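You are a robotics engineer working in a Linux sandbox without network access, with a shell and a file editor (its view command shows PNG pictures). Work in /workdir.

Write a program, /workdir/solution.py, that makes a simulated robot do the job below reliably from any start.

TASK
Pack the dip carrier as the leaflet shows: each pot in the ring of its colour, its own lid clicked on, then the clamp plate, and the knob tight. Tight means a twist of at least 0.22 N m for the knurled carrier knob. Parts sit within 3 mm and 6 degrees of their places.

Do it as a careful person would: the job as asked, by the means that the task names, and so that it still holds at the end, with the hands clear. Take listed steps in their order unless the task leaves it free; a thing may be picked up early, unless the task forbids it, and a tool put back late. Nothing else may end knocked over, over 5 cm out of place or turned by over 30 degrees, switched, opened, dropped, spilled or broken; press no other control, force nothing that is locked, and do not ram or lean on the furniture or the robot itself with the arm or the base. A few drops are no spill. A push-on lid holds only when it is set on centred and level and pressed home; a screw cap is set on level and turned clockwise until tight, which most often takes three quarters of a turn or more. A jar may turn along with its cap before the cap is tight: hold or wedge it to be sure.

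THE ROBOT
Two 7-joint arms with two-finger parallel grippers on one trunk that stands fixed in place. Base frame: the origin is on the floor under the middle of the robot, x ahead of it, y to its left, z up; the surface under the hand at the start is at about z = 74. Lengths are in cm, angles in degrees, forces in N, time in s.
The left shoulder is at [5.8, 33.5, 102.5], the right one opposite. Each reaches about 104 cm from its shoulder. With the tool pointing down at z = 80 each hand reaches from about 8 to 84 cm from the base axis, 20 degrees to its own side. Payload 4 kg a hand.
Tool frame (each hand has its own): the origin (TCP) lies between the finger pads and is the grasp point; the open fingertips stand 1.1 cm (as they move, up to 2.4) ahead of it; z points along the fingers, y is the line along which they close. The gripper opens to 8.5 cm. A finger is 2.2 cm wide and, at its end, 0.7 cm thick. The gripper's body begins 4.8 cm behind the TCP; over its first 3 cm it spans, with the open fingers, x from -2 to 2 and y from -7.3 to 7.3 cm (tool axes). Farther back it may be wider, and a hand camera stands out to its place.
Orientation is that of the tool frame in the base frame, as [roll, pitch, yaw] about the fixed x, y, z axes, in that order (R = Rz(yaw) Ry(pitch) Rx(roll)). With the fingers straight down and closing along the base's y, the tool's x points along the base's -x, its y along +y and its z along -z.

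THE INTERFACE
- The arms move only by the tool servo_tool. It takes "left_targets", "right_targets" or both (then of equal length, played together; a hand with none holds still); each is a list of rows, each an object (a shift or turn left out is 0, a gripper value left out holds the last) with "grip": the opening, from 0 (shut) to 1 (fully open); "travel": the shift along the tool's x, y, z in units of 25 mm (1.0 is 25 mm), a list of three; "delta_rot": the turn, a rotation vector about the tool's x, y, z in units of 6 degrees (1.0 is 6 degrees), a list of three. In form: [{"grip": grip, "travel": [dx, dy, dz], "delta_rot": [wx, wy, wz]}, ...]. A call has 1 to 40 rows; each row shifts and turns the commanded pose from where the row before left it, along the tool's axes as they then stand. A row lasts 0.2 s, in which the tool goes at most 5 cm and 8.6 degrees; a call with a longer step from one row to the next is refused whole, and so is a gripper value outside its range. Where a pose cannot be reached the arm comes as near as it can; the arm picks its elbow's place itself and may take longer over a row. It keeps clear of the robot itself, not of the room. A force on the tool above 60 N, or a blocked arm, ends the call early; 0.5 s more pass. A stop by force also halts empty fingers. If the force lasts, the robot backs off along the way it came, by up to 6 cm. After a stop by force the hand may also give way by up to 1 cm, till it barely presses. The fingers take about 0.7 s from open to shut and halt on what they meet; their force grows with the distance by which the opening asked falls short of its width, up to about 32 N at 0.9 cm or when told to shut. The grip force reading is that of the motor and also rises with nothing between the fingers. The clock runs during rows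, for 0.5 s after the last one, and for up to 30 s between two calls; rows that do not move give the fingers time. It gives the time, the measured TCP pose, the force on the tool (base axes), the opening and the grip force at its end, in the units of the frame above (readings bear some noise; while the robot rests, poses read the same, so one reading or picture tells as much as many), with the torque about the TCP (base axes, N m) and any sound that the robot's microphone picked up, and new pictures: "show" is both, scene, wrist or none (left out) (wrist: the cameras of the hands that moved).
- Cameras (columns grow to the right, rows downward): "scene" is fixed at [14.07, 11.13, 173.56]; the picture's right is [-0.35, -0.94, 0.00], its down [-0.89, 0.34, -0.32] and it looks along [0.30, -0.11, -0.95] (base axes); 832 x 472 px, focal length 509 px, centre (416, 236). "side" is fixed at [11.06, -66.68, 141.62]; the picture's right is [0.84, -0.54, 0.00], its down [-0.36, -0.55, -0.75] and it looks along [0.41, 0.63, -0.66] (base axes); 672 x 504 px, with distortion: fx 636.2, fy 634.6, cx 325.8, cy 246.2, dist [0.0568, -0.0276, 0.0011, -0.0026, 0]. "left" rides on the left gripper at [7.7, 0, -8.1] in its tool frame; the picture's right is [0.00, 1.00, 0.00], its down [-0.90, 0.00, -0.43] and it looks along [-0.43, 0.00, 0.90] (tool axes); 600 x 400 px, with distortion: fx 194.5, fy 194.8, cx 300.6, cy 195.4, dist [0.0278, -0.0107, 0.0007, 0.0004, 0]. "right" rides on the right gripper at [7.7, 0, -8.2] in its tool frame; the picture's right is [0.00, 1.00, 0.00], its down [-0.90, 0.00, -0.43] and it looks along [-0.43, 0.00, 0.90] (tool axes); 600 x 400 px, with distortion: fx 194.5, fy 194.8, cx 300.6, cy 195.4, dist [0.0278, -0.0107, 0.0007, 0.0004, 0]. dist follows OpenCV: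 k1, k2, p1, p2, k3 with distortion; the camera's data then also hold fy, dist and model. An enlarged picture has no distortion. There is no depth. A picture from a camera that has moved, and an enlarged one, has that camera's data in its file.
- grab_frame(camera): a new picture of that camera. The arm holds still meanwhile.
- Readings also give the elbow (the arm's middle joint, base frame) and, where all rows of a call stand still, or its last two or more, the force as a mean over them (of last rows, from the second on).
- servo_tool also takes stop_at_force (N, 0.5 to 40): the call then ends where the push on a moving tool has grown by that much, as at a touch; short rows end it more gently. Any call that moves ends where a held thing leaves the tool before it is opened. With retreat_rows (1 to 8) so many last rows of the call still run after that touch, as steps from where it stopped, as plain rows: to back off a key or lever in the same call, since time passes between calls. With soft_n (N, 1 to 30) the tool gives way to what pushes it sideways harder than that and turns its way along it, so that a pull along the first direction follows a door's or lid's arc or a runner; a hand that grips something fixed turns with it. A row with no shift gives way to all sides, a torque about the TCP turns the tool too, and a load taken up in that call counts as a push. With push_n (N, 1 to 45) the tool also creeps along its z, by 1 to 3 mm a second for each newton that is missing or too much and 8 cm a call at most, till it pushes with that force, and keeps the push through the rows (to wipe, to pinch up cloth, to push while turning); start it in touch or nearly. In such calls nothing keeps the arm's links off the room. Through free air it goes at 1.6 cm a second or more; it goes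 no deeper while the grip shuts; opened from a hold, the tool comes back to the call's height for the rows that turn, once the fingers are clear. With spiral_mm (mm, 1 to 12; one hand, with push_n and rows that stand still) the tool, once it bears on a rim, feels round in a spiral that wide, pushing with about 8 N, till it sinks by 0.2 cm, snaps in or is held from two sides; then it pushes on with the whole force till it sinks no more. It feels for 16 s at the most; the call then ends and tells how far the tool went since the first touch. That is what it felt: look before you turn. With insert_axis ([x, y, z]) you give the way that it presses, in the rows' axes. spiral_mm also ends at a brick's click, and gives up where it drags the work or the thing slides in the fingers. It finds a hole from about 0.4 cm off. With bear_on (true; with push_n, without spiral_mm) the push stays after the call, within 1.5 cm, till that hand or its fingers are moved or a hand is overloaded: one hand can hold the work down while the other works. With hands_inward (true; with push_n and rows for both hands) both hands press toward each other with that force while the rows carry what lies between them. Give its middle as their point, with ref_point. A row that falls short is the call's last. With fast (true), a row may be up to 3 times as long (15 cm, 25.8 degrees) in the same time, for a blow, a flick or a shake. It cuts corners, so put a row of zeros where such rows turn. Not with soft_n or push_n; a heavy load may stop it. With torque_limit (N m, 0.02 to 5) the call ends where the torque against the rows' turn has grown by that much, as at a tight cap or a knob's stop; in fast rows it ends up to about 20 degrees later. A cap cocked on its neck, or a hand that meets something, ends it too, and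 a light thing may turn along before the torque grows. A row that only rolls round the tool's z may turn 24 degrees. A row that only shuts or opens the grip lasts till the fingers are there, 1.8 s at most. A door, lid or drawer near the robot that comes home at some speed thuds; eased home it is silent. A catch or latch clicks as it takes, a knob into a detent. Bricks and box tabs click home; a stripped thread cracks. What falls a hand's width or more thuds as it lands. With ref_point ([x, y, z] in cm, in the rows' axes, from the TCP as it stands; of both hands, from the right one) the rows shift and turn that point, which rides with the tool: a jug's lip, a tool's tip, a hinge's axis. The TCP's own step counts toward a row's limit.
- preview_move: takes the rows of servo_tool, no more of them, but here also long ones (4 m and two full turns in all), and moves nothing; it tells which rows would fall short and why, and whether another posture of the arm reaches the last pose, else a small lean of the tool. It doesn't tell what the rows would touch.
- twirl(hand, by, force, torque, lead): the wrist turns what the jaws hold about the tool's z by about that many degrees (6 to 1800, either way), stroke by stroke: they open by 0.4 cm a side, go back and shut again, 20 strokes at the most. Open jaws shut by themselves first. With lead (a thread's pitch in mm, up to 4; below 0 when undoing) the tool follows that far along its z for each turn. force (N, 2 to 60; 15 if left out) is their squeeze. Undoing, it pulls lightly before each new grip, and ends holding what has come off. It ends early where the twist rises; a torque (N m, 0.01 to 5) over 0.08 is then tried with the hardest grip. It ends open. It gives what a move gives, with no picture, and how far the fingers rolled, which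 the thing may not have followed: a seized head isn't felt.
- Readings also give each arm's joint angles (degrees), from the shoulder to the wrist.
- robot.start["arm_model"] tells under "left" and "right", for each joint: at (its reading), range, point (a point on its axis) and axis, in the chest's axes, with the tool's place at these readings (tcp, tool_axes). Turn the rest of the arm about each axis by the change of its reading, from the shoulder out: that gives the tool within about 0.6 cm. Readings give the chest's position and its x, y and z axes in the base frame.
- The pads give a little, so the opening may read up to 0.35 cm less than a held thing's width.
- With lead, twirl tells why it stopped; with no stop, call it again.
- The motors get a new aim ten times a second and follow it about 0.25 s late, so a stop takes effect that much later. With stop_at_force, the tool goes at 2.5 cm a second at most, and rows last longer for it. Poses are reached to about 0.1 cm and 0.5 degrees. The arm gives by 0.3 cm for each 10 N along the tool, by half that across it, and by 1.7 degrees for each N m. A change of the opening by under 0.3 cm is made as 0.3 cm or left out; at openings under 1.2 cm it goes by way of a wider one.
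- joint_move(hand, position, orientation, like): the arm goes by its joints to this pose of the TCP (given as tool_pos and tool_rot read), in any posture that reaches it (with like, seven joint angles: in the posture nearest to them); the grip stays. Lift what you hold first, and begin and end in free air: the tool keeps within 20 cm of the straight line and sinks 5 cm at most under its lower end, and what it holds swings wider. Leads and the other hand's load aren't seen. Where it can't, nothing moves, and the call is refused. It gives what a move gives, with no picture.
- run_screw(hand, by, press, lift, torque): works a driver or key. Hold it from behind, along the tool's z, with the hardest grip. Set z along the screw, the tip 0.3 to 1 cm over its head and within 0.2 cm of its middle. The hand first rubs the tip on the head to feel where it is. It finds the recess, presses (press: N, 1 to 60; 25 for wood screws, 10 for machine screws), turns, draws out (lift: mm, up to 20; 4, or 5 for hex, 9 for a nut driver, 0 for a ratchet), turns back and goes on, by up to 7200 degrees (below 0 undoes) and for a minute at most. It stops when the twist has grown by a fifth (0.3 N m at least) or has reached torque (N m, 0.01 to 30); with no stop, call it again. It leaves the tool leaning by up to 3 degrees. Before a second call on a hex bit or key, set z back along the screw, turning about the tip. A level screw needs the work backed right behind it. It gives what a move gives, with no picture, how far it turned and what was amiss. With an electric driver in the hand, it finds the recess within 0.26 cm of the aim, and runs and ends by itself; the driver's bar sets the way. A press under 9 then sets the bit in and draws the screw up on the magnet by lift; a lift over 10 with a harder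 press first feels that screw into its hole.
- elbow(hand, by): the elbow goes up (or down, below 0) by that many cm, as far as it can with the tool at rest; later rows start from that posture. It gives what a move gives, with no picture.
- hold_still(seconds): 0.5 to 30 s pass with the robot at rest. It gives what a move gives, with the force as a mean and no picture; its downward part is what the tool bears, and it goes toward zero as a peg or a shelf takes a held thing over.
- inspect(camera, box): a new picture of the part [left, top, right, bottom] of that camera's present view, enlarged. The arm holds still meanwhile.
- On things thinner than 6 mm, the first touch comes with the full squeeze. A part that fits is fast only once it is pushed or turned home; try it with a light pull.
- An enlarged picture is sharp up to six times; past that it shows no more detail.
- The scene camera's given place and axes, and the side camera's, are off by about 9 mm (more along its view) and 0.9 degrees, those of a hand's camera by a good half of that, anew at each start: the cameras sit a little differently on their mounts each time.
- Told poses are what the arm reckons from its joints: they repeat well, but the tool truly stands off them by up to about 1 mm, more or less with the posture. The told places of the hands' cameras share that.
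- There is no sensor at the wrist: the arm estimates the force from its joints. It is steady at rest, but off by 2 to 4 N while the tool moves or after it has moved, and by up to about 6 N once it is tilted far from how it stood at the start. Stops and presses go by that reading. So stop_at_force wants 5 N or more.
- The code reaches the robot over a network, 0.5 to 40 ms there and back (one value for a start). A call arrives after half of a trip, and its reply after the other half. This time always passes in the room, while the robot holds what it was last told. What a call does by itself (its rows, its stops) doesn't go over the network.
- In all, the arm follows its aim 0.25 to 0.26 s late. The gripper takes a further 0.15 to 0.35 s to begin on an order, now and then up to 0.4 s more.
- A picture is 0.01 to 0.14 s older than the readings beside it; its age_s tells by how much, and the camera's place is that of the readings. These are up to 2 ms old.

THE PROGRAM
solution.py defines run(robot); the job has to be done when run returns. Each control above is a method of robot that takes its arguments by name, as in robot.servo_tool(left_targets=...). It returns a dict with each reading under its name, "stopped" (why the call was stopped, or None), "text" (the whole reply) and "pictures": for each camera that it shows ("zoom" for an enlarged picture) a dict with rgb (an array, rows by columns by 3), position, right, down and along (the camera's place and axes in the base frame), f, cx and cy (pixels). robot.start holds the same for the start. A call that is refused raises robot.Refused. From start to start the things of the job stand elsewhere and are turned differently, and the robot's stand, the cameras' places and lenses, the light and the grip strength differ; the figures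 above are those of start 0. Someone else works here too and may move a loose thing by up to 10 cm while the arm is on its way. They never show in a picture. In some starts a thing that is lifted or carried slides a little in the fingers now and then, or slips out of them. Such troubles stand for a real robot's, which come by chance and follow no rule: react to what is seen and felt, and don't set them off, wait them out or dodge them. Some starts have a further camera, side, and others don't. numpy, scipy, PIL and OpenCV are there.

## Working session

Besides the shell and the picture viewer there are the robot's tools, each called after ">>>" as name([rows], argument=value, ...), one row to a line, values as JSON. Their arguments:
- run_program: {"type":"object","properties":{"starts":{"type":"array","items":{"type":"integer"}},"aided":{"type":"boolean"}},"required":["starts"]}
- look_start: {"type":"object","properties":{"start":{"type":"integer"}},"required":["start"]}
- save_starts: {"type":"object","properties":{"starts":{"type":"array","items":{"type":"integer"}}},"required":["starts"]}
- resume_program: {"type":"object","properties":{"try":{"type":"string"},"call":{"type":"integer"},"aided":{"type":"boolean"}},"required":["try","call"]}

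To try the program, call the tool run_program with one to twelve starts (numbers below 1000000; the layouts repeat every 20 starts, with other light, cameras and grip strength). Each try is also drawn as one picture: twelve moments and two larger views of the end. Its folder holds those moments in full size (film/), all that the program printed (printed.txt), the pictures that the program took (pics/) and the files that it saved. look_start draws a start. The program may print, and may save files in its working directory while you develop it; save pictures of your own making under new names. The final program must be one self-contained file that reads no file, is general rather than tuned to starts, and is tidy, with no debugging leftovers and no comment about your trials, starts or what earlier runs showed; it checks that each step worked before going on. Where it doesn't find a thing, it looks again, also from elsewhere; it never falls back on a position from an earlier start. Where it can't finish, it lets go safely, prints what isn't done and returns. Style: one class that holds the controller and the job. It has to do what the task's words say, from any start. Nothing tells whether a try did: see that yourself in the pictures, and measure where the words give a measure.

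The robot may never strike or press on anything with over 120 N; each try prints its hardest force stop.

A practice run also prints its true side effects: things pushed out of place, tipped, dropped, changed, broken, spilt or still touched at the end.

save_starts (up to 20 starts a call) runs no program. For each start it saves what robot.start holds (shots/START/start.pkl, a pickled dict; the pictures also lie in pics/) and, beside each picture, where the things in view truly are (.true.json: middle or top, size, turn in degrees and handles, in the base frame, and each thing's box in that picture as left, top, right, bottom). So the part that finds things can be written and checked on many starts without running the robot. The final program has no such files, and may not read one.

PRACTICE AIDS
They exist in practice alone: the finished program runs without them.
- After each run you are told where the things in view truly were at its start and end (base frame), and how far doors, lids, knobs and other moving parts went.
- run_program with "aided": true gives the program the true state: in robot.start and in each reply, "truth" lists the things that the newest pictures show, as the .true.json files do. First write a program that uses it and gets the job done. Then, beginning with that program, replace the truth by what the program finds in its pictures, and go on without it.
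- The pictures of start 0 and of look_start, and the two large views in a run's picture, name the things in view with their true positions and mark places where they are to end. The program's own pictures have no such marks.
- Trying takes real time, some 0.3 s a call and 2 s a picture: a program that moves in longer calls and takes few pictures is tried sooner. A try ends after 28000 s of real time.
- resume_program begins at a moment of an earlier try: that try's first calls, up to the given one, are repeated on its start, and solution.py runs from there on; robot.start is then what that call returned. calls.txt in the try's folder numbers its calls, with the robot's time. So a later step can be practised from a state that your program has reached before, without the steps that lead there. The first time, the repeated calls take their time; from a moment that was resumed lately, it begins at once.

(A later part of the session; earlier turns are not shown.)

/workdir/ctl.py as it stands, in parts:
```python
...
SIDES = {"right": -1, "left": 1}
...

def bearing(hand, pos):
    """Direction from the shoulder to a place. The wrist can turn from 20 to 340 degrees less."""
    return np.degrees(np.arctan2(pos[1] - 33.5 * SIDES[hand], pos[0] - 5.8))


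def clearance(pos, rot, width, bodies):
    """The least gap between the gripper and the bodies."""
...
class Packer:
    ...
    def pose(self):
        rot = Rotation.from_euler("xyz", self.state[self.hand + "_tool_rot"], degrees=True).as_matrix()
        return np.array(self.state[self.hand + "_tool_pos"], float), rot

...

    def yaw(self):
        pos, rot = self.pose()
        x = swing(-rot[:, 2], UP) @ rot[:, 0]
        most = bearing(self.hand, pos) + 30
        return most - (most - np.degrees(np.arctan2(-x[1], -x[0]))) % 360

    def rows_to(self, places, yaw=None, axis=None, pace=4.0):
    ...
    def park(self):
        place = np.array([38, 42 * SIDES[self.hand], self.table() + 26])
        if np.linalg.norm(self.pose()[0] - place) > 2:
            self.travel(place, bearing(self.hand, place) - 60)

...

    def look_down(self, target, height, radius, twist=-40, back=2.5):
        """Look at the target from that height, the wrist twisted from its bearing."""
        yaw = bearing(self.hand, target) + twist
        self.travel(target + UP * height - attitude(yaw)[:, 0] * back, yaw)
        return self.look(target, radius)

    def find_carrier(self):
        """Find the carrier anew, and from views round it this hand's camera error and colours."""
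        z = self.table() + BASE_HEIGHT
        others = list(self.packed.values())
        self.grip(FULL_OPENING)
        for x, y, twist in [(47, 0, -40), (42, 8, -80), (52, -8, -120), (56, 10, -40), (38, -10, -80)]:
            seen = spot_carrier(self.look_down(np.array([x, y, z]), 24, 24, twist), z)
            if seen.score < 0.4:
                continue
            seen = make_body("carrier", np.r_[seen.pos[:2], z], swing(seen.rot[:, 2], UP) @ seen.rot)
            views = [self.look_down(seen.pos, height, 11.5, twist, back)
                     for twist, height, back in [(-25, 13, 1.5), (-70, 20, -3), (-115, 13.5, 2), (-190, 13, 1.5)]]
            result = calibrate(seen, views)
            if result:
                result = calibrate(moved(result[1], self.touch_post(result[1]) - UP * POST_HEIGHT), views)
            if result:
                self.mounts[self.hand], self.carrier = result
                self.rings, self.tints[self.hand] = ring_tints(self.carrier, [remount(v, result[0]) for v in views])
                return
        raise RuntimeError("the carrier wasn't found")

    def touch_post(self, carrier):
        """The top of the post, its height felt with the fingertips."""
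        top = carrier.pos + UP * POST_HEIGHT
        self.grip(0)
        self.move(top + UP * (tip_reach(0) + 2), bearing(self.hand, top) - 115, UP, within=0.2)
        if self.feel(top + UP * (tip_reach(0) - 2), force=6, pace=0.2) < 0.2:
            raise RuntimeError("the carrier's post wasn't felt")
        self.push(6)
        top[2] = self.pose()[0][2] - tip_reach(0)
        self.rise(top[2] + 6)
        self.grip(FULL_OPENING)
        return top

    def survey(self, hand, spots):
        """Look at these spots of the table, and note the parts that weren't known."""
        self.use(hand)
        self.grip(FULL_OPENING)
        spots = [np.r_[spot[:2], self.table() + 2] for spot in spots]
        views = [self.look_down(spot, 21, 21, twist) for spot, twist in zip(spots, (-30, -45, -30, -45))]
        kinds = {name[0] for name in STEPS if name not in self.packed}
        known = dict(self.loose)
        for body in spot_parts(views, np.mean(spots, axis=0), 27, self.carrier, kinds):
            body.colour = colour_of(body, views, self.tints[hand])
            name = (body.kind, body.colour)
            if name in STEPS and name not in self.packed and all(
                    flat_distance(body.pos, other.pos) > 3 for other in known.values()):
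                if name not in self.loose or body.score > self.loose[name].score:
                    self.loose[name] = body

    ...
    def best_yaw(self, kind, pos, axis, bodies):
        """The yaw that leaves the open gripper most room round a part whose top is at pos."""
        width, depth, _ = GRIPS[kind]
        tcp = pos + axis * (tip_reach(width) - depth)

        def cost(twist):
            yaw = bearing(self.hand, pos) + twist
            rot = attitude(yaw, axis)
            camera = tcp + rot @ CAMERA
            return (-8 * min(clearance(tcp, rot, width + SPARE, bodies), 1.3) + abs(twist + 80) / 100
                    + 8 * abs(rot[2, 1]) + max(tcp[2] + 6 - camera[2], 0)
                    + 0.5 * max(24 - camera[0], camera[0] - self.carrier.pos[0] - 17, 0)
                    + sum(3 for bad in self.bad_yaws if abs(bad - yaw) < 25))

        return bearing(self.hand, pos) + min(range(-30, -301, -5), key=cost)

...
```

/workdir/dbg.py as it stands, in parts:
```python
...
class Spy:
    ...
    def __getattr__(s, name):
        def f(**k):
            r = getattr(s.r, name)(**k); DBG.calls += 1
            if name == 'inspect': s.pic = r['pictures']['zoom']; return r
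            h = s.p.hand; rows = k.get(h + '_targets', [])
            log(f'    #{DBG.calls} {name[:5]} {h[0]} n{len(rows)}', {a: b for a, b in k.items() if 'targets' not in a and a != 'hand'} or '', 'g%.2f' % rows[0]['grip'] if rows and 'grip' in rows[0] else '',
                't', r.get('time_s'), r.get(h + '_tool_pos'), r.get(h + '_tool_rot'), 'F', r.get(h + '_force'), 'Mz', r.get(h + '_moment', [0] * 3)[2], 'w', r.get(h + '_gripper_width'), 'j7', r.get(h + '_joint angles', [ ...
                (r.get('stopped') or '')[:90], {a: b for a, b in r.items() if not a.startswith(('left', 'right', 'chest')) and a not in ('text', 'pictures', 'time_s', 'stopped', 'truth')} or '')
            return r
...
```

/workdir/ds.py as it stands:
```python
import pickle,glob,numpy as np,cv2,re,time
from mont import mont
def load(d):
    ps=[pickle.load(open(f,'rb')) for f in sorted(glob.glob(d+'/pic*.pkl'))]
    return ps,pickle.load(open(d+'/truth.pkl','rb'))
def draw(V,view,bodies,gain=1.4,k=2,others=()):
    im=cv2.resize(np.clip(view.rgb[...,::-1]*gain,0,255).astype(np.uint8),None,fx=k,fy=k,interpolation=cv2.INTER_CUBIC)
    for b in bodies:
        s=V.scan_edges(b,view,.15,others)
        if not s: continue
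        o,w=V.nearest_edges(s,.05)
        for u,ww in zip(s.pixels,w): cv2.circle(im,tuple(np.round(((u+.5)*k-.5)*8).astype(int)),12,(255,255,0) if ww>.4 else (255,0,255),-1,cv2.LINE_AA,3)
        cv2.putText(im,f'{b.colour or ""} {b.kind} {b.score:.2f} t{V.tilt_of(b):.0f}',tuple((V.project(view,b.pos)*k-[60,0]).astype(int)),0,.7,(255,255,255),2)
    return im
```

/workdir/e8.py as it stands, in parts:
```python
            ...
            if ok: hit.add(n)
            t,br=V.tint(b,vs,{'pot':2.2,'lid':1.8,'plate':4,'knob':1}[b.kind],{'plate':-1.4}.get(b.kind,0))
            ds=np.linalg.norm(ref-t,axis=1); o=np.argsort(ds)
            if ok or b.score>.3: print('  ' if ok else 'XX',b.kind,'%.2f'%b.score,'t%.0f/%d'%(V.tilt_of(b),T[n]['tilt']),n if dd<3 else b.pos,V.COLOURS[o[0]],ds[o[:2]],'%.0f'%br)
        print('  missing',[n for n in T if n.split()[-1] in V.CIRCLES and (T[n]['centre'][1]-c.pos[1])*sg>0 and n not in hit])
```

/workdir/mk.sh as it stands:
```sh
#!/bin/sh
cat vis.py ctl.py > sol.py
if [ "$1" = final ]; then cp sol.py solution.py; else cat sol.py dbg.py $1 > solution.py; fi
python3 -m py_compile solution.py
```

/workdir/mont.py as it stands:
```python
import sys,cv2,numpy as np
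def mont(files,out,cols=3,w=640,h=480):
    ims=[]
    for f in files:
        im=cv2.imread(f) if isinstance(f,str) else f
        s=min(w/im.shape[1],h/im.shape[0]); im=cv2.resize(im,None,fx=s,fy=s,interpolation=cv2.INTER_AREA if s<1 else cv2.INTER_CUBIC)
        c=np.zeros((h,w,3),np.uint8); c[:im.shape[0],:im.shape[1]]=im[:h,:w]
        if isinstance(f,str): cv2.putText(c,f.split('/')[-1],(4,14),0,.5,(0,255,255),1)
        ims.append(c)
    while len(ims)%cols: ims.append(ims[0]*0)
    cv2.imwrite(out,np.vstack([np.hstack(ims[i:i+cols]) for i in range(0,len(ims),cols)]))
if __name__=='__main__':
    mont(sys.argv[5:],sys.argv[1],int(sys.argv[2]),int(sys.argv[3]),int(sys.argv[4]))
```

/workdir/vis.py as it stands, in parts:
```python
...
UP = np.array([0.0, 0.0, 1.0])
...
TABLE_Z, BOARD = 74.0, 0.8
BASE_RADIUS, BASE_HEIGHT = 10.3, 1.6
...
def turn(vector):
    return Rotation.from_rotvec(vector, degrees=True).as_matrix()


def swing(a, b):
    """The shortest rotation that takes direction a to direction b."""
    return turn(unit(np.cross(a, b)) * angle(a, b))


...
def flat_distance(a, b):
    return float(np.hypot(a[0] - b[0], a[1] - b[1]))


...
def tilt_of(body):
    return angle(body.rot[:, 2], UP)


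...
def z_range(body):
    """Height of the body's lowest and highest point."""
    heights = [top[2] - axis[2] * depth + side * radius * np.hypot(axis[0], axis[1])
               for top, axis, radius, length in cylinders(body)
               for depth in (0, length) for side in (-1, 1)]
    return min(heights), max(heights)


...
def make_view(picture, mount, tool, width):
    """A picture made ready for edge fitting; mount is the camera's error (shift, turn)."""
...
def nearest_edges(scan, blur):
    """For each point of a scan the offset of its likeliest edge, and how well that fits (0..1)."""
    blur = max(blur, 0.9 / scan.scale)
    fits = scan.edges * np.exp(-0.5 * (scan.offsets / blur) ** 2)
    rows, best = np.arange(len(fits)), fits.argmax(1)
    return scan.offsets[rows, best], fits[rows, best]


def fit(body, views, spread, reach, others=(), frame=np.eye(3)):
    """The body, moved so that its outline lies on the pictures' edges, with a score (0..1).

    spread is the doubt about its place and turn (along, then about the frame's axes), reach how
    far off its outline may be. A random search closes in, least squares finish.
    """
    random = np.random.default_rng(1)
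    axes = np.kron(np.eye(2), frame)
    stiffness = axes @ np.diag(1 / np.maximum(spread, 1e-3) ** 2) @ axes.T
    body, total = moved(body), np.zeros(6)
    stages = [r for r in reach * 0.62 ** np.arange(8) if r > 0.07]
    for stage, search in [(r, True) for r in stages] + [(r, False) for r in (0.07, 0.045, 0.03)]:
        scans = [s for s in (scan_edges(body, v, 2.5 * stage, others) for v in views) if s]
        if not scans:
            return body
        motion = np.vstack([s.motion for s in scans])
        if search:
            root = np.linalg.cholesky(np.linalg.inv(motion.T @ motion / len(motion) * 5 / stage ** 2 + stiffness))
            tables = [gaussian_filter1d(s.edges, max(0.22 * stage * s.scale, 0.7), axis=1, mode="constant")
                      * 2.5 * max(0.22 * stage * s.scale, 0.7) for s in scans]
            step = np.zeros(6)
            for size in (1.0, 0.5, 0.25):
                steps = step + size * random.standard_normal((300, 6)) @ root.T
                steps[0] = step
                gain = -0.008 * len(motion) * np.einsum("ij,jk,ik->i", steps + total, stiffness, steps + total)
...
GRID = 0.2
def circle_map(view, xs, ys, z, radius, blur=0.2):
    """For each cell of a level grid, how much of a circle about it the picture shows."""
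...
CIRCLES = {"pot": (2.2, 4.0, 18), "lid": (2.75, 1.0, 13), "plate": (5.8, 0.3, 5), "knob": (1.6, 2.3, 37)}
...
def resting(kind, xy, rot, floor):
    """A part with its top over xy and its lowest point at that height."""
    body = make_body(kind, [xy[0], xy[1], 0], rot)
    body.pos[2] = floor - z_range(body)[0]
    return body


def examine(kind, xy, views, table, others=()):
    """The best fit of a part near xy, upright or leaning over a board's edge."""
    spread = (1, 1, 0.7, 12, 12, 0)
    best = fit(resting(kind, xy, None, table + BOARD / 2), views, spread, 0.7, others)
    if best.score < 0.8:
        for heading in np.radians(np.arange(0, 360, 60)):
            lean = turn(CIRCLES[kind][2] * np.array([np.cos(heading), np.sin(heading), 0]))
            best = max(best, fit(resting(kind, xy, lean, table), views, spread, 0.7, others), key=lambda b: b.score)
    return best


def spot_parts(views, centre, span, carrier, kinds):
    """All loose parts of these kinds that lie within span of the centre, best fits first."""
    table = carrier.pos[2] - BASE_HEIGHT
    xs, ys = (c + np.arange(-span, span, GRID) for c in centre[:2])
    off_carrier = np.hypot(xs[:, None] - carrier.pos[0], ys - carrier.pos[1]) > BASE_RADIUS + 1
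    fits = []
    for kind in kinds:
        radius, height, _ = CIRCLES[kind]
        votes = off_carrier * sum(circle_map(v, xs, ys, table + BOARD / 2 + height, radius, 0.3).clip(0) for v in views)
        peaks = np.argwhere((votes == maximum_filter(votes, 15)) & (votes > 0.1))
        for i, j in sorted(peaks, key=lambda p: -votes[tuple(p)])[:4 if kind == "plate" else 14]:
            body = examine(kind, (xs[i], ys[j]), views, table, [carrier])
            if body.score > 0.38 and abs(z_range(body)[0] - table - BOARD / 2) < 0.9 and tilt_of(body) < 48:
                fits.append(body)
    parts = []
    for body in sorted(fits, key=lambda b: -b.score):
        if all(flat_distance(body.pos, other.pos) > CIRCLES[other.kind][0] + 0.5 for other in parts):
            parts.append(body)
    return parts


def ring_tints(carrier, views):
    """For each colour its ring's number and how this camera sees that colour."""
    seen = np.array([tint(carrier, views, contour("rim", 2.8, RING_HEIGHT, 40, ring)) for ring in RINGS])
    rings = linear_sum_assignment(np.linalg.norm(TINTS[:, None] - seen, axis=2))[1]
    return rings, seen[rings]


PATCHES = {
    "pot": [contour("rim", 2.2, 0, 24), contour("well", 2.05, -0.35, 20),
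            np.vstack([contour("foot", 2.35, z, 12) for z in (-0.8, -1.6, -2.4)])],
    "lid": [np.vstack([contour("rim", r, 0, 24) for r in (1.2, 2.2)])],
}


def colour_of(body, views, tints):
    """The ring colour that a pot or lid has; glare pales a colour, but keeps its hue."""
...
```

```bash
cd /workdir && python3 - <<'E'
s=open('ctl.py').read()
s=s.replace('''def bearing(hand, pos):
    """Direction from the shoulder to a place. The wrist can turn from 20 to 340 degrees less."""
    return np.degrees(np.arctan2(pos[1] - 33.5 * SIDES[hand], pos[0] - 5.8))


''','')
s=s.replace('''    def yaw(self):
        pos, rot = self.pose()
        x = swing(-rot[:, 2], UP) @ rot[:, 0]
        most = bearing(self.hand, pos) + 30
        return most - (most - np.degrees(np.arctan2(-x[1], -x[0]))) % 360
''','''    def yaw_at(self, pos, twist):
        """The yaw at a place with the wrist twisted so far; it can twist from 20 to 330 degrees."""
        side = SIDES[self.hand]
        return np.degrees(np.arctan2(pos[1] - 33.5 * side, pos[0] - 5.8)) + side * twist

    def yaw(self):
        pos, rot = self.pose()
        x = swing(-rot[:, 2], UP) @ rot[:, 0]
        least = self.yaw_at(pos, 150) - 180
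        return least + (np.degrees(np.arctan2(-x[1], -x[0])) - least) % 360
''')
s=s.replace("bearing(self.hand, place) - 60","self.yaw_at(place, 60)")
s=s.replace("twist=-40, back","twist=40, back").replace("yaw = bearing(self.hand, target) + twist","yaw = self.yaw_at(target, twist)").replace("the wrist twisted from its bearing","the tool drawn back from over it")
s=s.replace("[(47, 0, -40), (42, 8, -80), (52, -8, -120), (56, 10, -40), (38, -10, -80)]","[(47, 0, 40), (42, 8, 80), (52, -8, 120), (56, 10, 40), (38, -10, 80)]")
s=s.replace("[(-25, 13, 1.5), (-70, 20, -3), (-115, 13.5, 2), (-190, 13, 1.5)]","[(25, 13, 1.5), (70, 20, -3), (115, 13.5, 2), (190, 13, 1.5)]")
s=s.replace("bearing(self.hand, top) - 115","self.yaw_at(top, 115)").replace("(-30, -45, -30, -45)","(30, 45, 30, 45)")
s=s.replace("yaw = bearing(self.hand, pos) + twist","yaw = self.yaw_at(pos, twist)").replace("abs(twist + 80)","abs(twist - 80)")
s=s.replace("bearing(self.hand, pos) + min(range(-30, -301, -5), key=cost)","self.yaw_at(pos, min(range(30, 301, 5), key=cost))")
open('ctl.py','w').write(s)
s=open('vis.py').read()
a=s.index('def examine'); b=s.index('def ring_tints')
s=s[:a]+'''def spot_parts(views, centre, span, carrier, kinds):
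    """All loose parts of these kinds within span of the centre, upright or leaning on a board's edge."""
    table = carrier.pos[2] - BASE_HEIGHT
    xs, ys = (c + np.arange(-span, span, GRID) for c in centre[:2])
    off_carrier = np.hypot(xs[:, None] - carrier.pos[0], ys - carrier.pos[1]) > BASE_RADIUS + 1
    spots = []
    for kind in kinds:
        radius, height, _ = CIRCLES[kind]
        votes = off_carrier * sum(circle_map(v, xs, ys, table + BOARD / 2 + height, radius, 0.3).clip(0) for v in views)
        peaks = sorted(np.argwhere((votes == maximum_filter(votes, 15)) & (votes > 0.1)), key=lambda p: -votes[tuple(p)])
        spots += [(kind, (xs[i], ys[j])) for i, j in peaks[:3 if kind == "plate" else 14]]

    def taken(xy, parts):
        return any(flat_distance(xy, part.pos) < CIRCLES[part.kind][0] + 0.8 for part in parts)

    fits = []
    for heading in (None, *np.radians(np.arange(0, 360, 60))):
        for kind, xy in spots:
            if heading is None:
                guess = resting(kind, xy, None, table + BOARD / 2)
            elif taken(xy, [body for body in fits if body.score > 0.6]):
                continue
            else:
                guess = resting(kind, xy, turn(CIRCLES[kind][2] * np.array([np.cos(heading), np.sin(heading), 0])), table)
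            body = fit(guess, views, (1, 1, 0.7, 12, 12, 0), 0.7, [carrier], give_up=0.2)
            if body.score > 0.38 and abs(z_range(body)[0] - table - BOARD / 2) < 0.9 and tilt_of(body) < 48:
                fits.append(body)
    parts = []
    for body in sorted(fits, key=lambda b: -b.score):
        if not taken(body.pos, parts):
            parts.append(body)
    return parts


'''+s[b:]
s=s.replace("others=(), frame=np.eye(3)):","others=(), frame=np.eye(3), give_up=0.0):")
s=s.replace('''        motion = np.vstack([s.motion for s in scans])
''','''        if give_up and stage < 0.5 * reach and np.hstack([nearest_edges(s, stage / 2)[1] for s in scans]).mean() < give_up:
            return body
        motion = np.vstack([s.motion for s in scans])
''')
open('vis.py','w').write(s)
s=open('dbg.py').read()
s=s.replace("not a.startswith(('left', 'right', 'chest'))","not a.startswith(('left', 'right', 'chest', 'stopped'))").replace("[:90]","[:70]")
open('dbg.py','w').write(s)
s=open('e8.py').read()
a=s.index("            t,br=V.tint"); b=s.index("        print('  missing'")
s=s[:a]+"""            col=V.colour_of(b,vs,ref)
            if not ok or (col and col not in n) or abs(V.tilt_of(b)-T[n]['tilt'])>4: print('  ' if ok else 'XX',b.kind,'%.2f'%b.score,'t%.0f/%d'%(V.tilt_of(b),T[n]['tilt']),n if dd<3 else b.pos,col)
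"""+s[b:]
open('e8.py','w').write(s)
E
python3 e8.py
```

```text
== start1 right [1 0 4 3 2] 7.8
  missing []
== start1 left [1 0 4 3 2] 9.1
  missing []
== start13 right [1 0 4 3 2] 6.7
  missing []
== start13 left [1 0 4 3 2] 10.3
  missing []
== start14 right [1 0 4 3 2] 7.3
   knob 0.69 t29/36 knurled carrier knob None
  missing []
== start14 left [1 0 4 3 2] 9.8
  missing []
== start17 right [1 0 4 3 2] 7.2
  missing []
== start17 left [1 0 4 3 2] 6.6
  missing []
== start7 right [1 0 4 3 2] 7.0
  missing []
== start7 left [1 0 4 3 2] 7.3
XX knob 0.49 t42/0 [74.18  7.29 76.47] None
  missing []
== start9 right [2 1 0 4 3] 8.2
   knob 0.66 t32/39 knurled carrier knob None
  missing []
== start9 left [2 1 0 4 3] 8.2
  missing []
```

```bash
cd /workdir && ./mk.sh
```

```text
(no output)
```

>>> run_program(starts=[0])

```text
start 0: the program ran to its end; ended at 443 s after 292 calls; force stops 0; side effects: none; picture: runs/009_start0/film.png
truly, at the start (base frame, cm): slate dip carrier middle [43.4, 0.9, 78.5], turned 1.0 degrees; red dip pot middle [33.2, -17.3, 76.8], turned 67.0 degrees; yellow dip pot middle [45.4, 21.1, 76.8], turned 92.0 degrees; green dip pot middle [38.3, 18.6, 76.8], turned 64.0 degrees; blue dip pot middle [44.6, -33.4, 76.8], turned -136.0 degrees; white dip pot middle [36.1, 29.8, 76.8], turned 92.0 degrees; clamp plate middle [56.6, -18.5, 75.6], turned 90.0 degrees; red dip lid middle [54.4, 21.5, 75.3], turned 92.0 degrees; yellow dip lid middle [42.5, -18.6, 75.3], turned -17.0 degrees; green dip lid middle [54.1, 30.5, 75.3], turned 92.0 degrees; blue dip lid middle [45.1, 30.1, 75.3], turned 92.0 degrees; white dip lid middle [54.0, -33.8, 75.3], turned 31.0 degrees; knurled carrier knob middle [33.6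, -31.5, 76.0], turned 54.0 degrees; dip pot board middle [47.2, 28.2, 74.4], turned -88.0 degrees; dip lid board middle [47.8, -24.0, 74.4], turned -90.0 degrees; dip carrier leaflet middle [77.8, -6.9, 87.3], turned -85.0 degrees
truly, at the end (base frame, cm): slate dip carrier middle [43.4, 0.9, 78.5], turned 1.0 degrees; red dip pot middle [43.5, -5.8, 77.6], turned 37.0 degrees; yellow dip pot middle [50.0, -1.1, 77.6], turned 131.0 degrees; green dip pot middle [47.4, 6.5, 77.6], turned 56.0 degrees; blue dip pot middle [39.4, 6.4, 77.6], turned -105.0 degrees; white dip pot middle [37.1, -1.2, 77.6], turned 34.0 degrees; clamp plate middle [56.6, -18.5, 75.6], turned 90.0 degrees; red dip lid middle [54.4, 21.5, 75.3], turned 92.0 degrees; yellow dip lid middle [42.5, -18.6, 75.3], turned -17.0 degrees; green dip lid middle [54.1, 30.5, 75.3], turned 92.0 degrees; blue dip lid middle [45.1, 30.1, 75.3], turned 92.0 degrees; white dip lid middle [37.1, -1.2, 79.5], turned 53.0 degrees; knurled carrier knob middle [33.6, -31.5, 76.0], turned 54.0 degrees; dip pot board middle [47.2, 28.2, 74.4], turned -88.0 degrees; dip lid board middle [47.8, -24.0, 74.4], turned -90.0 degrees
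white pot: it slipped out of the fingers
red pot: it slipped out of the fingers
white lid: it didn't click on
white lid: it didn't click on
white lid: it didn't click on
white lid: it didn't click on
not done: white lid, blue lid, green lid, yellow lid, red lid, plate, knob
calls 292 pics 54 sim 443.0 real 553
```

```bash
cd /workdir && grep -n "^>\|^!" runs/009_start0/log.txt | head -70 | tr '\n' ';'; echo; sed -n '/^> pack (.pot., .white.)/,/^> pack (.pot., .blue.)/p' runs/009_start0/log.txt | cut -c1-230
```

```text
2:> find_carrier (after call 1);23:> survey right (after call 18);40:> find_carrier (after call 28);61:> survey left (after call 45);77:> pack ('pot', 'white') (after call 54);92:> carry ('pot', 'white') (after call 64);94:!! carry: it slipped out of the fingers;95:!! pack: it slipped out of the fingers;96:> recover ('pot', 'white') (after call 65);99:> pack ('pot', 'white') (after call 67);114:> carry ('pot', 'white') (after call 77);117:> sight ('pot', 'white') (after call 79);124:> check ('pot', 'white') (after call 83);128:> pack ('pot', 'blue') (after call 85);145:> carry ('pot', 'blue') (after call 97);148:> sight ('pot', 'blue') (after call 99);155:> check ('pot', 'blue') (after call 103);159:> pack ('pot', 'green') (after call 105);176:> carry ('pot', 'green') (after call 117);179:> sight ('pot', 'green') (after call 119);188:> check ('pot', 'green') (after call 125);192:> pack ('pot', 'yellow') (after call 127);208:> carry ('pot', 'yellow') (after call 138);211:> sight ('pot', 'yellow') (after call 140);219:> check ('pot', 'yellow') (after call 145);223:> pack ('pot', 'red') (after call 147);240:> carry ('pot', 'red') (after call 159);242:!! carry: it slipped out of the fingers;243:!! pack: it slipped out of the fingers;244:> recover ('pot', 'red')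 (after call 160);247:> pack ('pot', 'red') (after call 162);262:> carry ('pot', 'red') (after call 172);265:> sight ('pot', 'red') (after call 174);272:> check ('pot', 'red') (after call 178);276:> pack ('lid', 'white') (after call 180);292:> carry ('lid', 'white') (after call 191);295:> sight ('lid', 'white') (after call 193);302:> click ('lid', 'white') (after call 197);311:!! click: it didn't click on;312:!! pack: it didn't click on;313:> recover ('lid', 'white') (after call 205);316:> pack ('lid', 'white') (after call 207);332:> carry ('lid', 'white') (after call 218);335:> sight ('lid', 'white') (after call 220);345:> click ('lid', 'white') (after call 227);354:!! click: it didn't click on;355:!! pack: it didn't click on;356:> recover ('lid', 'white') (after call 235);359:> pack ('lid', 'white') (after call 237);374:> carry ('lid', 'white') (after call 247);377:> sight ('lid', 'white') (after call 249);386:> click ('lid', 'white') (after call 255);395:!! click: it didn't click on;396:!! pack: it didn't click on;397:> recover ('lid', 'white') (after call 263);400:> pack ('lid', 'white') (after call 265);415:> carry ('lid', 'white') (after call 275);418:> sight ('lid', 'white') (after call 277);425:> click ('lid', 'white') (after call 281);434:!! click: it didn't click on;435:!! pack: it didn't click on;436:> recover ('lid', 'white') (after call 289);
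> pack ('pot', 'white') (after call 54)
    #55 servo l n7   t 94.8 [36.43, 30.84, 89.01] [-180.0, -0.1, -107.0] F [1.2, -1.1, -0.9] Mz -0.04 w 8.53 j7 89.2 ez 143.0  
    #56 servo l n1  g0.72 t 95.9 [36.54, 30.79, 88.99] [-180.0, -0.1, -107.0] F [0.9, -0.8, -1.2] Mz 0.0 w 6.12 j7 89.2 ez 142.91  
    look 19 (396, 600, 3) grain 0.007
      fit white pot [36.2  29.88 78.68] t0.6 s0.92 d [-0.01  0.04 -0.12] pics [19]
      fit white pot [36.2  29.86 78.69] t0.0 s0.90 d [-0.   -0.02  0.02] pics [19]
    #58 servo l n3   t 97.2 [36.16, 29.87, 85.8] [-180.0, -0.2, -107.0] F [1.2, -0.9, -1.0] Mz 0.12 w 6.12 j7 83.1 ez 142.01  
    #59 servo l n8 {'stop_at_force': 10}  t 99.4 [36.16, 29.88, 81.78] [-180.0, -0.2, -107.0] F [0.4, -2.3, 1.8] Mz 0.04 w 6.12 j7 77.6 ez 140.4  
    #60 servo l n1   t 100.1 [36.17, 29.89, 81.8] [-180.0, -0.2, -107.0] F [0.4, -2.3, 1.8] Mz 0.04 w 6.12 j7 77.5 ez 140.4  
    look 20 (396, 600, 3) grain 0.006
      fit white pot [36.21 29.85 78.75] t0.4 s0.92 d [ 0.01 -0.02  0.06] pics [19, 20]
      fit white pot [36.21 29.84 78.75] t0.0 s0.91 d [-0.   -0.01  0.  ] pics [19, 20]
    #62 servo l n3   t 101.5 [36.2, 29.87, 81.14] [-179.9, 0.3, -107.0] F [0.4, -1.3, 0.5] Mz 0.05 w 6.12 j7 75.7 ez 140.12  
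    #63 servo l n9 {'stop_at_force': 10}  t 103.8 [36.21, 29.83, 78.6] [180.0, 0.3, -107.0] F [1.7, -1.0, 1.0] Mz 0.07 w 6.12 j7 72.3 ez 138.8  
    #64 servo l n1  g0.00 t 105.7 [36.24, 29.83, 78.63] [-179.9, 0.3, -107.0] F [1.6, -0.7, 0.7] Mz 0.03 w 4.67 j7 72.3 ez 138.8  
> carry ('pot', 'white') (after call 64)
    #65 servo l n8   t 107.6 [36.22, 29.78, 83.97] [-179.9, 0.4, -106.5] F [1.6, -0.5, -1.2] Mz -0.04 w 3.6 j7 78.8 ez 141.39 stopped in row 8 (left hand): the held thing left the tool; the comman 
!! carry: it slipped out of the fingers
!! pack: it slipped out of the fingers
> recover ('pot', 'white') (after call 65)
    #66 servo l n1  g0.72 t 109.2 [36.23, 29.78, 83.96] [-179.9, 0.4, -106.5] F [1.6, -0.5, -1.3] Mz -0.04 w 6.12 j7 78.8 ez 141.39  
    #67 servo l n5   t 110.7 [36.19, 29.74, 89.11] [-179.9, 0.4, -106.5] F [1.3, -0.7, 0.3] Mz -0.1 w 6.12 j7 85.8 ez 143.1  
> pack ('pot', 'white') (after call 67)
    #68 servo l n3   t 111.9 [36.52, 30.86, 88.97] [-180.0, -0.1, -107.1] F [0.6, -1.5, 1.3] Mz 0.01 w 6.12 j7 89.2 ez 142.89  
    #69 servo l n1  g0.72 t 112.6 [36.52, 30.86, 88.98] [-179.9, -0.1, -107.1] F [0.6, -1.5, 1.3] Mz 0.01 w 6.12 j7 89.2 ez 142.91  
    look 21 (396, 600, 3) grain 0.006
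      fit white pot [36.35 29.86 78.66] t0.6 s0.92 d [ 0.14  0.02 -0.09] pics [21]
      fit white pot [36.34 29.84 78.68] t0.0 s0.91 d [-0.   -0.02  0.02] pics [21]
    #71 servo l n3   t 113.9 [36.28, 29.83, 85.69] [-179.9, -0.1, -106.6] F [1.8, 0.5, -0.3] Mz 0.13 w 6.12 j7 82.3 ez 142.01  
    #72 servo l n8 {'stop_at_force': 10}  t 116.0 [36.36, 29.78, 81.88] [-180.0, -0.1, -106.6] F [2.0, 0.6, 1.0] Mz 0.19 w 6.12 j7 77.0 ez 140.4  
    #73 servo l n1   t 116.8 [36.38, 29.79, 81.88] [-179.9, -0.1, -106.6] F [2.0, 0.6, 1.1] Mz 0.2 w 6.12 j7 76.9 ez 140.4  
    look 22 (396, 600, 3) grain 0.006
      fit white pot [36.35 29.82 78.72] t0.5 s0.91 d [ 0.   -0.01  0.04] pics [21, 22]
      fit white pot [36.35 29.81 78.72] t0.0 s0.90 d [-0.   -0.01  0.  ] pics [21, 22]
    #75 servo l n3   t 118.1 [36.4, 29.79, 81.14] [-179.9, -0.1, -106.6] F [1.4, -0.2, 1.2] Mz 0.1 w 6.12 j7 76.0 ez 140.0  
    #76 servo l n9 {'stop_at_force': 10}  t 120.4 [36.31, 29.83, 78.53] [179.6, 0.3, -106.6] F [1.8, -0.5, 1.3] Mz 0.15 w 6.12 j7 71.9 ez 138.7  
    #77 servo l n1  g0.00 t 122.1 [36.3, 29.84, 78.54] [179.6, 0.4, -106.6] F [2.0, -0.4, 1.4] Mz 0.15 w 4.67 j7 71.9 ez 138.7  
> carry ('pot', 'white') (after call 77)
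    #78 servo l n8   t 124.2 [36.24, 29.85, 83.77] [179.6, 0.4, -106.6] F [1.9, -2.3, -3.4] Mz -0.22 w 4.67 j7 78.7 ez 141.2  
    #79 servo l n18   t 128.4 [37.07, -1.21, 83.97] [-179.8, 0.1, -148.2] F [1.5, 0.3, -1.2] Mz -0.07 w 4.67 j7 74.3 ez 134.79  
> sight ('pot', 'white') (after call 79)
    look 23 (396, 600, 3) grain 0.012
      fit white pot [37.05 -1.24 84.25] t0.9 s0.85 d [-0.04  0.02  0.1 ] pics [23]
      fit  carrier [43.53  0.93 75.65] t0.0 s0.75 d [0.02 0.01 0.  ] pics [23]
    #81 servo l n5   t 130.1 [37.07, -1.27, 81.12] [-179.8, 0.1, -148.2] F [1.5, -1.4, -0.4] Mz 0.08 w 4.67 j7 72.5 ez 133.52  
    #82 servo l n14 {'stop_at_force': 7}  t 133.4 [37.12, -1.27, 79.38] [-179.9, 0.2, -148.2] F [1.6, -1.4, 3.0] Mz 0.13 w 4.67 j7 71.5 ez 132.71  
    #83 servo l n1  g0.72 t 134.6 [37.12, -1.28, 79.23] [-179.8, -0.2, -148.2] F [1.2, -0.9, -0.9] Mz 0.08 w 6.12 j7 71.7 ez 132.59  
> check ('pot', 'white') (after call 83)
    #84 servo l n7   t 136.5 [37.12, -1.26, 87.61] [-179.8, -0.1, -148.2] F [1.1, -0.8, -1.6] Mz -0.13 w 6.12 j7 76.7 ez 136.19  
    look 24 (396, 600, 3) grain 0.010
      fit white pot [37.12 -1.33 79.64] t0.6 s0.90 d [ 0.03 -0.05 -0.  ] pics [24]
> pack ('pot', 'blue') (after call 85)
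```

```bash
cd /workdir && sed -n '238,246p;276,358p' runs/009_start0/log.txt | cut -c1-230
```

```text
    #158 servo r n9 {'stop_at_force': 10}  t 248.7 [33.29, -17.25, 78.5] [-179.8, 0.3, 130.3] F [-0.2, -1.9, 0.0] Mz -0.01 w 6.08 j7 71.0 ez 138.4  
    #159 servo r n1  g0.00 t 250.5 [33.29, -17.25, 78.52] [-179.8, 0.3, 130.3] F [-0.4, -1.6, 0.0] Mz -0.05 w 4.65 j7 71.0 ez 138.4  
> carry ('pot', 'red') (after call 159)
    #160 servo r n6   t 252.4 [33.28, -17.28, 82.56] [-179.8, 0.3, 130.3] F [-0.1, -0.4, 0.8] Mz -0.11 w 2.73 j7 76.1 ez 140.41 stopped in row 6 (right hand): the held thing left the tool; the comma 
!! carry: it slipped out of the fingers
!! pack: it slipped out of the fingers
> recover ('pot', 'red') (after call 160)
    #161 servo r n1  g0.72 t 254.1 [33.29, -17.28, 82.56] [-179.9, 0.3, 130.3] F [-0.1, -0.5, 0.8] Mz -0.11 w 6.12 j7 76.1 ez 140.41  
    #162 servo r n6   t 255.9 [33.33, -17.23, 89.07] [-179.9, 0.3, 130.3] F [-0.9, -0.7, -0.2] Mz 0.02 w 6.12 j7 84.4 ez 142.71  
> pack ('lid', 'white') (after call 180)
    #181 servo r n3   t 281.9 [43.5, -5.82, 89.07] [-179.8, 0.2, 91.4] F [0.8, -0.7, 1.6] Mz -0.1 w 6.08 j7 44.4 ez 138.31  
    #182 servo r n10   t 284.4 [54.11, -34.88, 88.94] [180.0, -0.2, 99.1] F [-0.2, -1.3, 0.3] Mz 0.0 w 6.08 j7 90.7 ez 137.5  
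    #183 servo r n1  g0.81 t 285.5 [54.11, -34.87, 88.94] [-180.0, -0.2, 99.6] F [0.1, -1.0, 0.4] Mz -0.01 w 6.88 j7 91.1 ez 137.5  
    look 43 (396, 600, 3) grain 0.011
      fit white lid [ 54.06 -33.73  75.85] t1.5 s0.85 d [ 0.06  0.1  -0.02] pics [43]
      fit white lid [ 54.05 -33.72  75.91] t0.0 s0.85 d [-0.01  0.    0.05] pics [43]
    #185 servo r n4   t 287.0 [54.03, -33.76, 82.91] [179.8, 0.0, 99.2] F [2.0, -2.1, 0.9] Mz -0.08 w 6.88 j7 87.3 ez 135.3  
    #186 servo r n9 {'stop_at_force': 10}  t 289.3 [54.05, -33.74, 78.87] [179.8, 0.0, 99.2] F [-0.2, -0.6, -0.6] Mz 0.07 w 6.88 j7 86.0 ez 133.4  
    #187 servo r n1   t 290.1 [54.05, -33.74, 78.87] [179.8, 0.0, 99.2] F [-0.2, -0.6, -0.6] Mz 0.08 w 6.88 j7 86.0 ez 133.39  
    look 44 (396, 600, 3) grain 0.014
      fit white lid [ 54.05 -33.72  75.88] t0.6 s0.91 d [-0.   -0.   -0.03] pics [43, 44]
      fit white lid [ 54.04 -33.72  75.89] t0.0 s0.89 d [-0.    0.    0.02] pics [43, 44]
    #189 servo r n3   t 291.3 [54.01, -33.73, 78.11] [179.8, 0.0, 99.2] F [0.9, -0.5, 0.1] Mz 0.05 w 6.88 j7 85.6 ez 133.0  
    #190 servo r n4 {'stop_at_force': 10}  t 292.6 [54.04, -33.72, 76.99] [179.8, 0.0, 99.3] F [0.9, -0.8, -0.5] Mz 0.18 w 6.88 j7 85.3 ez 132.4  
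    #191 servo r n1  g0.00 t 294.5 [54.05, -33.77, 77.02] [180.0, 0.2, 99.2] F [1.3, -0.8, -0.7] Mz 0.16 w 5.47 j7 85.1 ez 132.4  
> carry ('lid', 'white') (after call 191)
    #192 servo r n9   t 296.9 [54.05, -33.7, 83.14] [180.0, 0.2, 99.2] F [-0.2, -1.3, -1.0] Mz -0.07 w 5.47 j7 86.8 ez 135.38  
    #193 servo r n21   t 301.6 [36.97, -1.3, 83.21] [-179.9, 0.1, 136.0] F [1.0, -0.9, 0.6] Mz -0.05 w 5.47 j7 70.6 ez 136.42  
> sight ('lid', 'white') (after call 193)
    look 45 (396, 600, 3) grain 0.027
      fit white lid [36.99 -1.26 82.06] t0.3 s0.64 d [ 0.06  0.01 -0.03] pics [45]
      fit  carrier [43.43  0.87 75.65] t0.0 s0.59 d [-0.04 -0.06 -0.  ] pics [45]
    #195 servo r n3   t 302.8 [36.95, -1.29, 82.37] [179.8, -0.1, 136.0] F [0.5, -0.9, 0.4] Mz 0.01 w 5.47 j7 70.1 ez 136.09  
    #196 servo r n10 {'stop_at_force': 7}  t 305.4 [36.97, -1.28, 81.14] [179.9, 0.0, 136.0] F [-0.2, -1.7, 1.9] Mz 0.11 w 5.47 j7 69.4 ez 135.49  
    #197 servo r n1  g0.81 t 306.5 [36.92, -1.28, 80.99] [179.9, 0.0, 136.0] F [0.4, -0.8, -0.4] Mz 0.06 w 6.88 j7 69.3 ez 135.39  {'heard': 'snap'}
> click ('lid', 'white') (after call 197)
    #198 servo r n4   t 307.9 [37.0, -1.3, 83.88] [179.9, 0.0, 136.0] F [-0.7, -0.4, 0.9] Mz 0.13 w 6.88 j7 70.9 ez 136.7  
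    #199 servo r n1  g0.00 t 309.4 [37.0, -1.3, 83.88] [179.9, 0.0, 136.0] F [-0.7, -0.4, 0.9] Mz 0.13 w 0.0 j7 70.9 ez 136.7  
    #200 servo r n10 {'stop_at_force': 6}  t 312.3 [37.01, -1.31, 82.4] [179.9, 0.0, 136.0] F [-0.2, -1.5, 0.9] Mz 0.12 w 0.0 j7 70.1 ez 136.02 stopped in row 10 (right hand): the force on the tool changed by as mu 
    #201 servo r n10 {'push_n': 30}  t 314.8 [37.05, -1.25, 82.33] [179.6, 0.1, 136.0] F [-4.6, -6.5, 29.0] Mz 0.18 w 0.0 j7 69.8 ez 136.01  
    #202 servo r n10 {'push_n': 42}  t 317.4 [37.06, -1.21, 82.32] [179.4, 0.3, 135.9] F [-5.7, -10.0, 41.4] Mz 0.13 w 0.0 j7 69.5 ez 136.0  
    #203 servo r n5   t 318.9 [37.04, -1.37, 84.3] [179.8, -0.3, 135.8] F [0.7, -1.0, 0.5] Mz 0.04 w 0.0 j7 71.1 ez 136.79  
    #204 servo r n4   t 320.2 [36.98, -1.15, 86.38] [179.7, 0.2, 136.3] F [0.6, -1.7, 0.3] Mz -0.04 w 0.0 j7 71.9 ez 137.61  
    #205 servo r n1  g1.00 t 321.8 [36.99, -1.16, 86.36] [179.6, 0.6, 136.3] F [0.7, -1.1, 0.8] Mz 0.08 w 8.53 j7 71.4 ez 137.59  
!! click: it didn't click on
!! pack: it didn't click on
> recover ('lid', 'white') (after call 205)
    #206 servo r n1  g1.00 t 322.5 [36.99, -1.16, 86.36] [179.6, 0.6, 136.3] F [0.7, -1.1, 0.8] Mz 0.07 w 8.53 j7 71.4 ez 137.59  
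    #207 servo r n4   t 323.9 [36.95, -1.2, 89.06] [179.6, 0.6, 136.3] F [-0.2, -1.7, 0.0] Mz -0.04 w 8.53 j7 72.8 ez 138.6  
> pack ('lid', 'white') (after call 207)
    #208 servo r n3   t 325.0 [37.76, -1.78, 89.07] [179.9, -0.2, 140.7] F [0.2, -2.3, -0.4] Mz -0.05 w 8.53 j7 78.7 ez 138.29  
    #209 servo r n1  g0.81 t 326.1 [37.76, -1.78, 89.07] [179.9, -0.2, 140.7] F [0.2, -2.3, -0.4] Mz -0.03 w 6.92 j7 78.7 ez 138.29  
    look 46 (396, 600, 3) grain 0.020
      fit white lid [37.01 -1.15 80.03] t0.9 s0.84 d [0.02 0.08 0.04] pics [46]
      fit white lid [37.   -1.15 80.06] t0.0 s0.83 d [-0.01 -0.    0.03] pics [46]
    #211 servo r n3   t 327.4 [37.04, -1.23, 87.04] [-179.7, 0.0, 141.2] F [0.3, -1.8, -0.2] Mz 0.03 w 6.92 j7 76.7 ez 137.59  
    #212 servo r n9 {'stop_at_force': 10}  t 329.7 [36.9, -1.15, 82.92] [-179.6, 0.0, 141.2] F [-0.1, -2.2, -0.6] Mz 0.05 w 6.92 j7 74.2 ez 135.87  
    #213 servo r n1   t 330.5 [36.93, -1.1, 82.99] [-179.7, 0.0, 141.2] F [-0.1, -2.1, -0.7] Mz 0.04 w 6.92 j7 74.2 ez 136.01  
    look 47 (396, 600, 3) grain 0.024
      fit white lid [37.01 -1.16 80.03] t0.3 s0.82 d [ 0.01 -0.01 -0.03] pics [46, 47]
      fit white lid [37.   -1.16 80.04] t0.0 s0.81 d [-0.   -0.    0.01] pics [46, 47]
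    #215 servo r n3   t 331.7 [37.08, -1.09, 82.22] [179.8, -0.2, 141.2] F [0.3, -2.3, 0.6] Mz -0.01 w 6.92 j7 73.9 ez 135.7  
    #216 servo r n3   t 332.8 [37.0, -1.21, 82.27] [-179.9, 0.2, 141.1] F [0.1, -2.4, -0.2] Mz 0.04 w 6.92 j7 73.5 ez 135.7  
    #217 servo r n4 {'stop_at_force': 10}  t 334.2 [36.95, -1.12, 81.09] [-179.8, 0.2, 141.1] F [0.8, -1.2, -0.5] Mz 0.22 w 6.92 j7 72.7 ez 135.19  
    #218 servo r n1  g0.00 t 336.0 [36.95, -1.14, 81.12] [-179.8, 0.2, 141.1] F [0.7, -1.2, -0.6] Mz 0.18 w 5.47 j7 72.7 ez 135.19  
> carry ('lid', 'white') (after call 218)
    #219 servo r n5   t 337.6 [36.97, -1.16, 83.15] [-179.8, 0.2, 141.1] F [0.0, -1.2, -2.3] Mz 0.08 w 5.47 j7 73.9 ez 136.12  
    #220 servo r n3   t 338.7 [36.92, -1.27, 83.21] [179.7, 0.1, 141.1] F [0.1, -1.5, -2.2] Mz 0.08 w 5.47 j7 74.0 ez 136.29  
> sight ('lid', 'white') (after call 220)
    look 48 (396, 600, 3) grain 0.029
      fit white lid [37.03 -1.24 82.07] t0.7 s0.68 d [ 0.05  0.04 -0.06] pics [48]
      fit  carrier [43.44  0.89 75.65] t0.0 s0.59 d [ 0.01  0.02 -0.  ] pics [48]
    #222 servo r n3   t 340.0 [36.96, -1.27, 82.31] [179.8, 0.1, 141.1] F [-0.2, -1.6, -1.0] Mz 0.08 w 5.47 j7 73.4 ez 135.79  
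    #223 servo r n3   t 341.1 [36.82, -1.32, 82.38] [-179.6, -0.3, 141.1] F [-0.2, -1.9, -0.5] Mz -0.01 w 5.47 j7 73.9 ez 135.82  
    #224 servo r n3   t 342.2 [36.95, -1.27, 82.43] [179.7, 0.1, 141.1] F [-1.0, -1.6, 0.2] Mz -0.02 w 5.47 j7 73.5 ez 135.9  
    #225 servo r n3   t 343.4 [36.91, -1.3, 82.36] [-179.7, 0.2, 141.1] F [-0.7, -1.7, 0.1] Mz 0.16 w 5.47 j7 73.4 ez 135.78  
    #226 servo r n10 {'stop_at_force': 7}  t 345.9 [36.88, -1.29, 81.13] [-179.8, 0.2, 141.1] F [-0.4, -1.7, 3.5] Mz -0.03 w 5.47 j7 72.6 ez 135.19  
    #227 servo r n1  g0.81 t 347.1 [36.87, -1.3, 80.93] [-179.7, 0.2, 141.1] F [-0.2, -1.7, 1.5] Mz -0.01 w 6.88 j7 72.5 ez 135.13  
> click ('lid', 'white') (after call 227)
    #228 servo r n4   t 348.4 [36.99, -1.26, 83.9] [179.9, -0.1, 141.1] F [0.2, -0.8, 0.6] Mz 0.03 w 6.88 j7 74.4 ez 136.41  
    #229 servo r n1  g0.00 t 349.9 [37.0, -1.25, 83.91] [179.9, -0.1, 141.1] F [0.2, -0.8, 0.6] Mz 0.04 w 0.0 j7 74.4 ez 136.41  
    #230 servo r n10 {'stop_at_force': 6}  t 352.8 [36.97, -1.28, 82.39] [180.0, -0.1, 141.1] F [0.1, -0.5, 1.6] Mz 0.03 w 0.0 j7 73.6 ez 135.79 stopped in row 10 (right hand): the force on the tool changed by as mu 
    #231 servo r n10 {'push_n': 30}  t 355.3 [37.05, -1.2, 82.34] [179.7, 0.1, 141.1] F [-4.2, -6.1, 29.8] Mz 0.07 w 0.0 j7 73.3 ez 135.8  
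    #232 servo r n10 {'push_n': 42}  t 357.8 [37.09, -1.14, 82.34] [179.4, 0.2, 141.1] F [-4.8, -8.0, 41.7] Mz 0.1 w 0.0 j7 73.1 ez 135.81  
    #233 servo r n5   t 359.4 [37.03, -1.28, 84.35] [180.0, -0.1, 141.1] F [0.1, -0.8, -0.1] Mz 0.1 w 0.0 j7 74.6 ez 136.59  
    #234 servo r n4   t 360.7 [36.95, -1.16, 86.4] [179.5, 0.2, 141.1] F [-0.4, -2.0, -0.4] Mz 0.0 w 0.0 j7 75.2 ez 137.51  
    #235 servo r n1  g1.00 t 362.2 [36.95, -1.16, 86.4] [179.5, 0.2, 141.1] F [-0.4, -2.1, -0.3] Mz 0.0 w 8.53 j7 75.2 ez 137.5  
!! click: it didn't click on
!! pack: it didn't click on
> recover ('lid', 'white') (after call 235)
    #236 servo r n1  g1.00 t 363.0 [36.95, -1.16, 86.4] [179.5, 0.2, 141.1] F [-0.4, -2.1, -0.3] Mz -0.01 w 8.53 j7 75.2 ez 137.5  
    #237 servo r n4   t 364.3 [36.98, -1.17, 89.05] [179.5, 0.2, 141.1] F [-1.4, -0.3, -0.4] Mz -0.05 w 8.53 j7 76.7 ez 138.41  
```

```bash
cd /workdir && sed -n '/== blue dip lid/,$p' runs/004_start0/printed.txt | grep -v "^[a-z_ ]*:" | grep -E "==|nominal|heard|stopped in|TRUTH| 8[01]\.[0-9]*\] " | cut -c1-210 | head -50; cat > pv.py <<'E'
import sys,pickle,cv2,numpy as np
from mont import mont
def loadv(d,n):
    p=pickle.load(open(f'{d}/v{n:03d}.pkl','rb')); p['rgb']=cv2.imdecode(p['rgb'],1); return p
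def view(S,d,n):
    p=loadv(d,n); return S.make_view(p,p['mount'],p['tool'],p['width'])
if __name__=='__main__':
    d=sys.argv[1]; ims=[]
    for n in sys.argv[2:]:
        im=loadv(d,int(n))['rgb'][...,::-1]; im=(255*(im/255.)**.7).astype(np.uint8).copy(); cv2.putText(im,n,(4,20),0,.7,(0,255,255),2); ims.append(im)
    mont(ims,'v/s.png',min(3,len(ims)),600,400)
E
python3 pv.py runs/009_start0 23 45 48
```

```text
== blue dip lid
left t 158.5 [39.37, 6.4, 81.16] [-179.9, 0.1, 159.8] F [-0.8, 0.0, 0.5] M [0.26, 0.13, 0.13] w 5.47 31.9 stop stopped in row 15 (left hand): the force on the tool changed by as much as was asked; the commanded
  nominal z 80.89449645136585
left t 162.8 [39.58, 6.27, 79.71] [-180.0, 0.2, 159.6] F [-1.0, -1.3, 0.0] M [0.5, 0.06, 0.15] w 6.72 0.0 stop None {'heard': 'snap'}
  TRUTH {'name': 'blue dip lid', 'centre': [39.4, 6.4, 79.5], 'size': [5.5, 5.5, 1.1], 'yaw': 75.0, 'tilt': 0, 'foot_top_z': [78.9, 80.0]}
== red dip lid
left t 185.8 [43.5, -5.91, 81.08] [179.9, 0.0, 140.1] F [1.5, -0.5, 0.4] M [0.32, 0.46, 0.04] w 5.47 32.2 stop stopped in row 18 (left hand): the force on the tool changed by as much as was asked; the commanded
  nominal z 80.89449645136585
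  TRUTH {'name': 'red dip lid', 'centre': [43.6, -6.0, 79.5], 'size': [5.5, 5.5, 1.1], 'yaw': 55.0, 'tilt': 0, 'foot_top_z': [78.9, 80.0]}
== white dip lid
right t 211.7 [37.02, -1.25, 81.39] [-179.9, 0.0, 179.9] F [0.4, -1.5, 1.5] M [0.19, 0.19, -0.01] w 5.47 31.3 stop stopped in row 15 (right hand): the force on the tool changed by as much as was asked; the comm
  nominal z 80.89449645136585
right t 214.3 [37.13, -1.21, 80.58] [-180.0, 0.4, 179.9] F [-2.7, -5.3, 24.2] M [-0.04, 0.09, 0.05] w 5.47 31.8 stop None {'heard': 'snap'}
right t 216.3 [37.14, -1.21, 80.6] [-180.0, 0.4, 179.9] F [-0.2, -1.3, 1.0] M [0.17, 0.01, 0.16] w 6.75 0.0 stop None {}
  TRUTH {'name': 'white dip lid', 'centre': [37.0, -1.2, 79.4], 'size': [5.5, 5.5, 1.1], 'yaw': 33.0, 'tilt': 0, 'foot_top_z': [78.8, 79.9]}
== green dip lid
left t 240.9 [47.31, 6.42, 81.07] [-179.8, 0.1, 179.7] F [0.1, -0.9, 1.7] M [0.32, 0.28, 0.11] w 5.47 32.1 stop stopped in row 17 (left hand): the force on the tool changed by as much as was asked; the commande
  nominal z 80.89449645136585
  TRUTH {'name': 'green dip lid', 'centre': [47.4, 6.4, 79.5], 'size': [5.5, 5.5, 1.1], 'yaw': 94.0, 'tilt': 0, 'foot_top_z': [78.9, 80.0]}
== yellow dip lid
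right t 267.4 [49.94, -1.05, 81.14] [179.7, -0.2, 180.0] F [-0.3, -1.0, 1.7] M [-0.02, 0.1, 0.04] w 5.47 31.8 stop stopped in row 17 (right hand): the force on the tool changed by as much as was asked; the comm
  nominal z 80.89449645136585
right t 270.0 [50.03, -1.04, 80.17] [179.9, 0.4, 179.9] F [-3.2, -6.1, 24.2] M [0.19, 0.05, 0.03] w 5.45 30.4 stop None {'heard': 'snap'}
right t 272.0 [50.0, -1.08, 80.18] [179.9, 0.5, 179.9] F [-0.5, -1.9, 1.4] M [0.28, 0.03, -0.01] w 6.72 0.0 stop None {}
  TRUTH {'name': 'yellow dip lid', 'centre': [49.9, -1.1, 79.4], 'size': [5.5, 5.5, 1.1], 'yaw': -12.0, 'tilt': 0, 'foot_top_z': [78.8, 79.9]}
```

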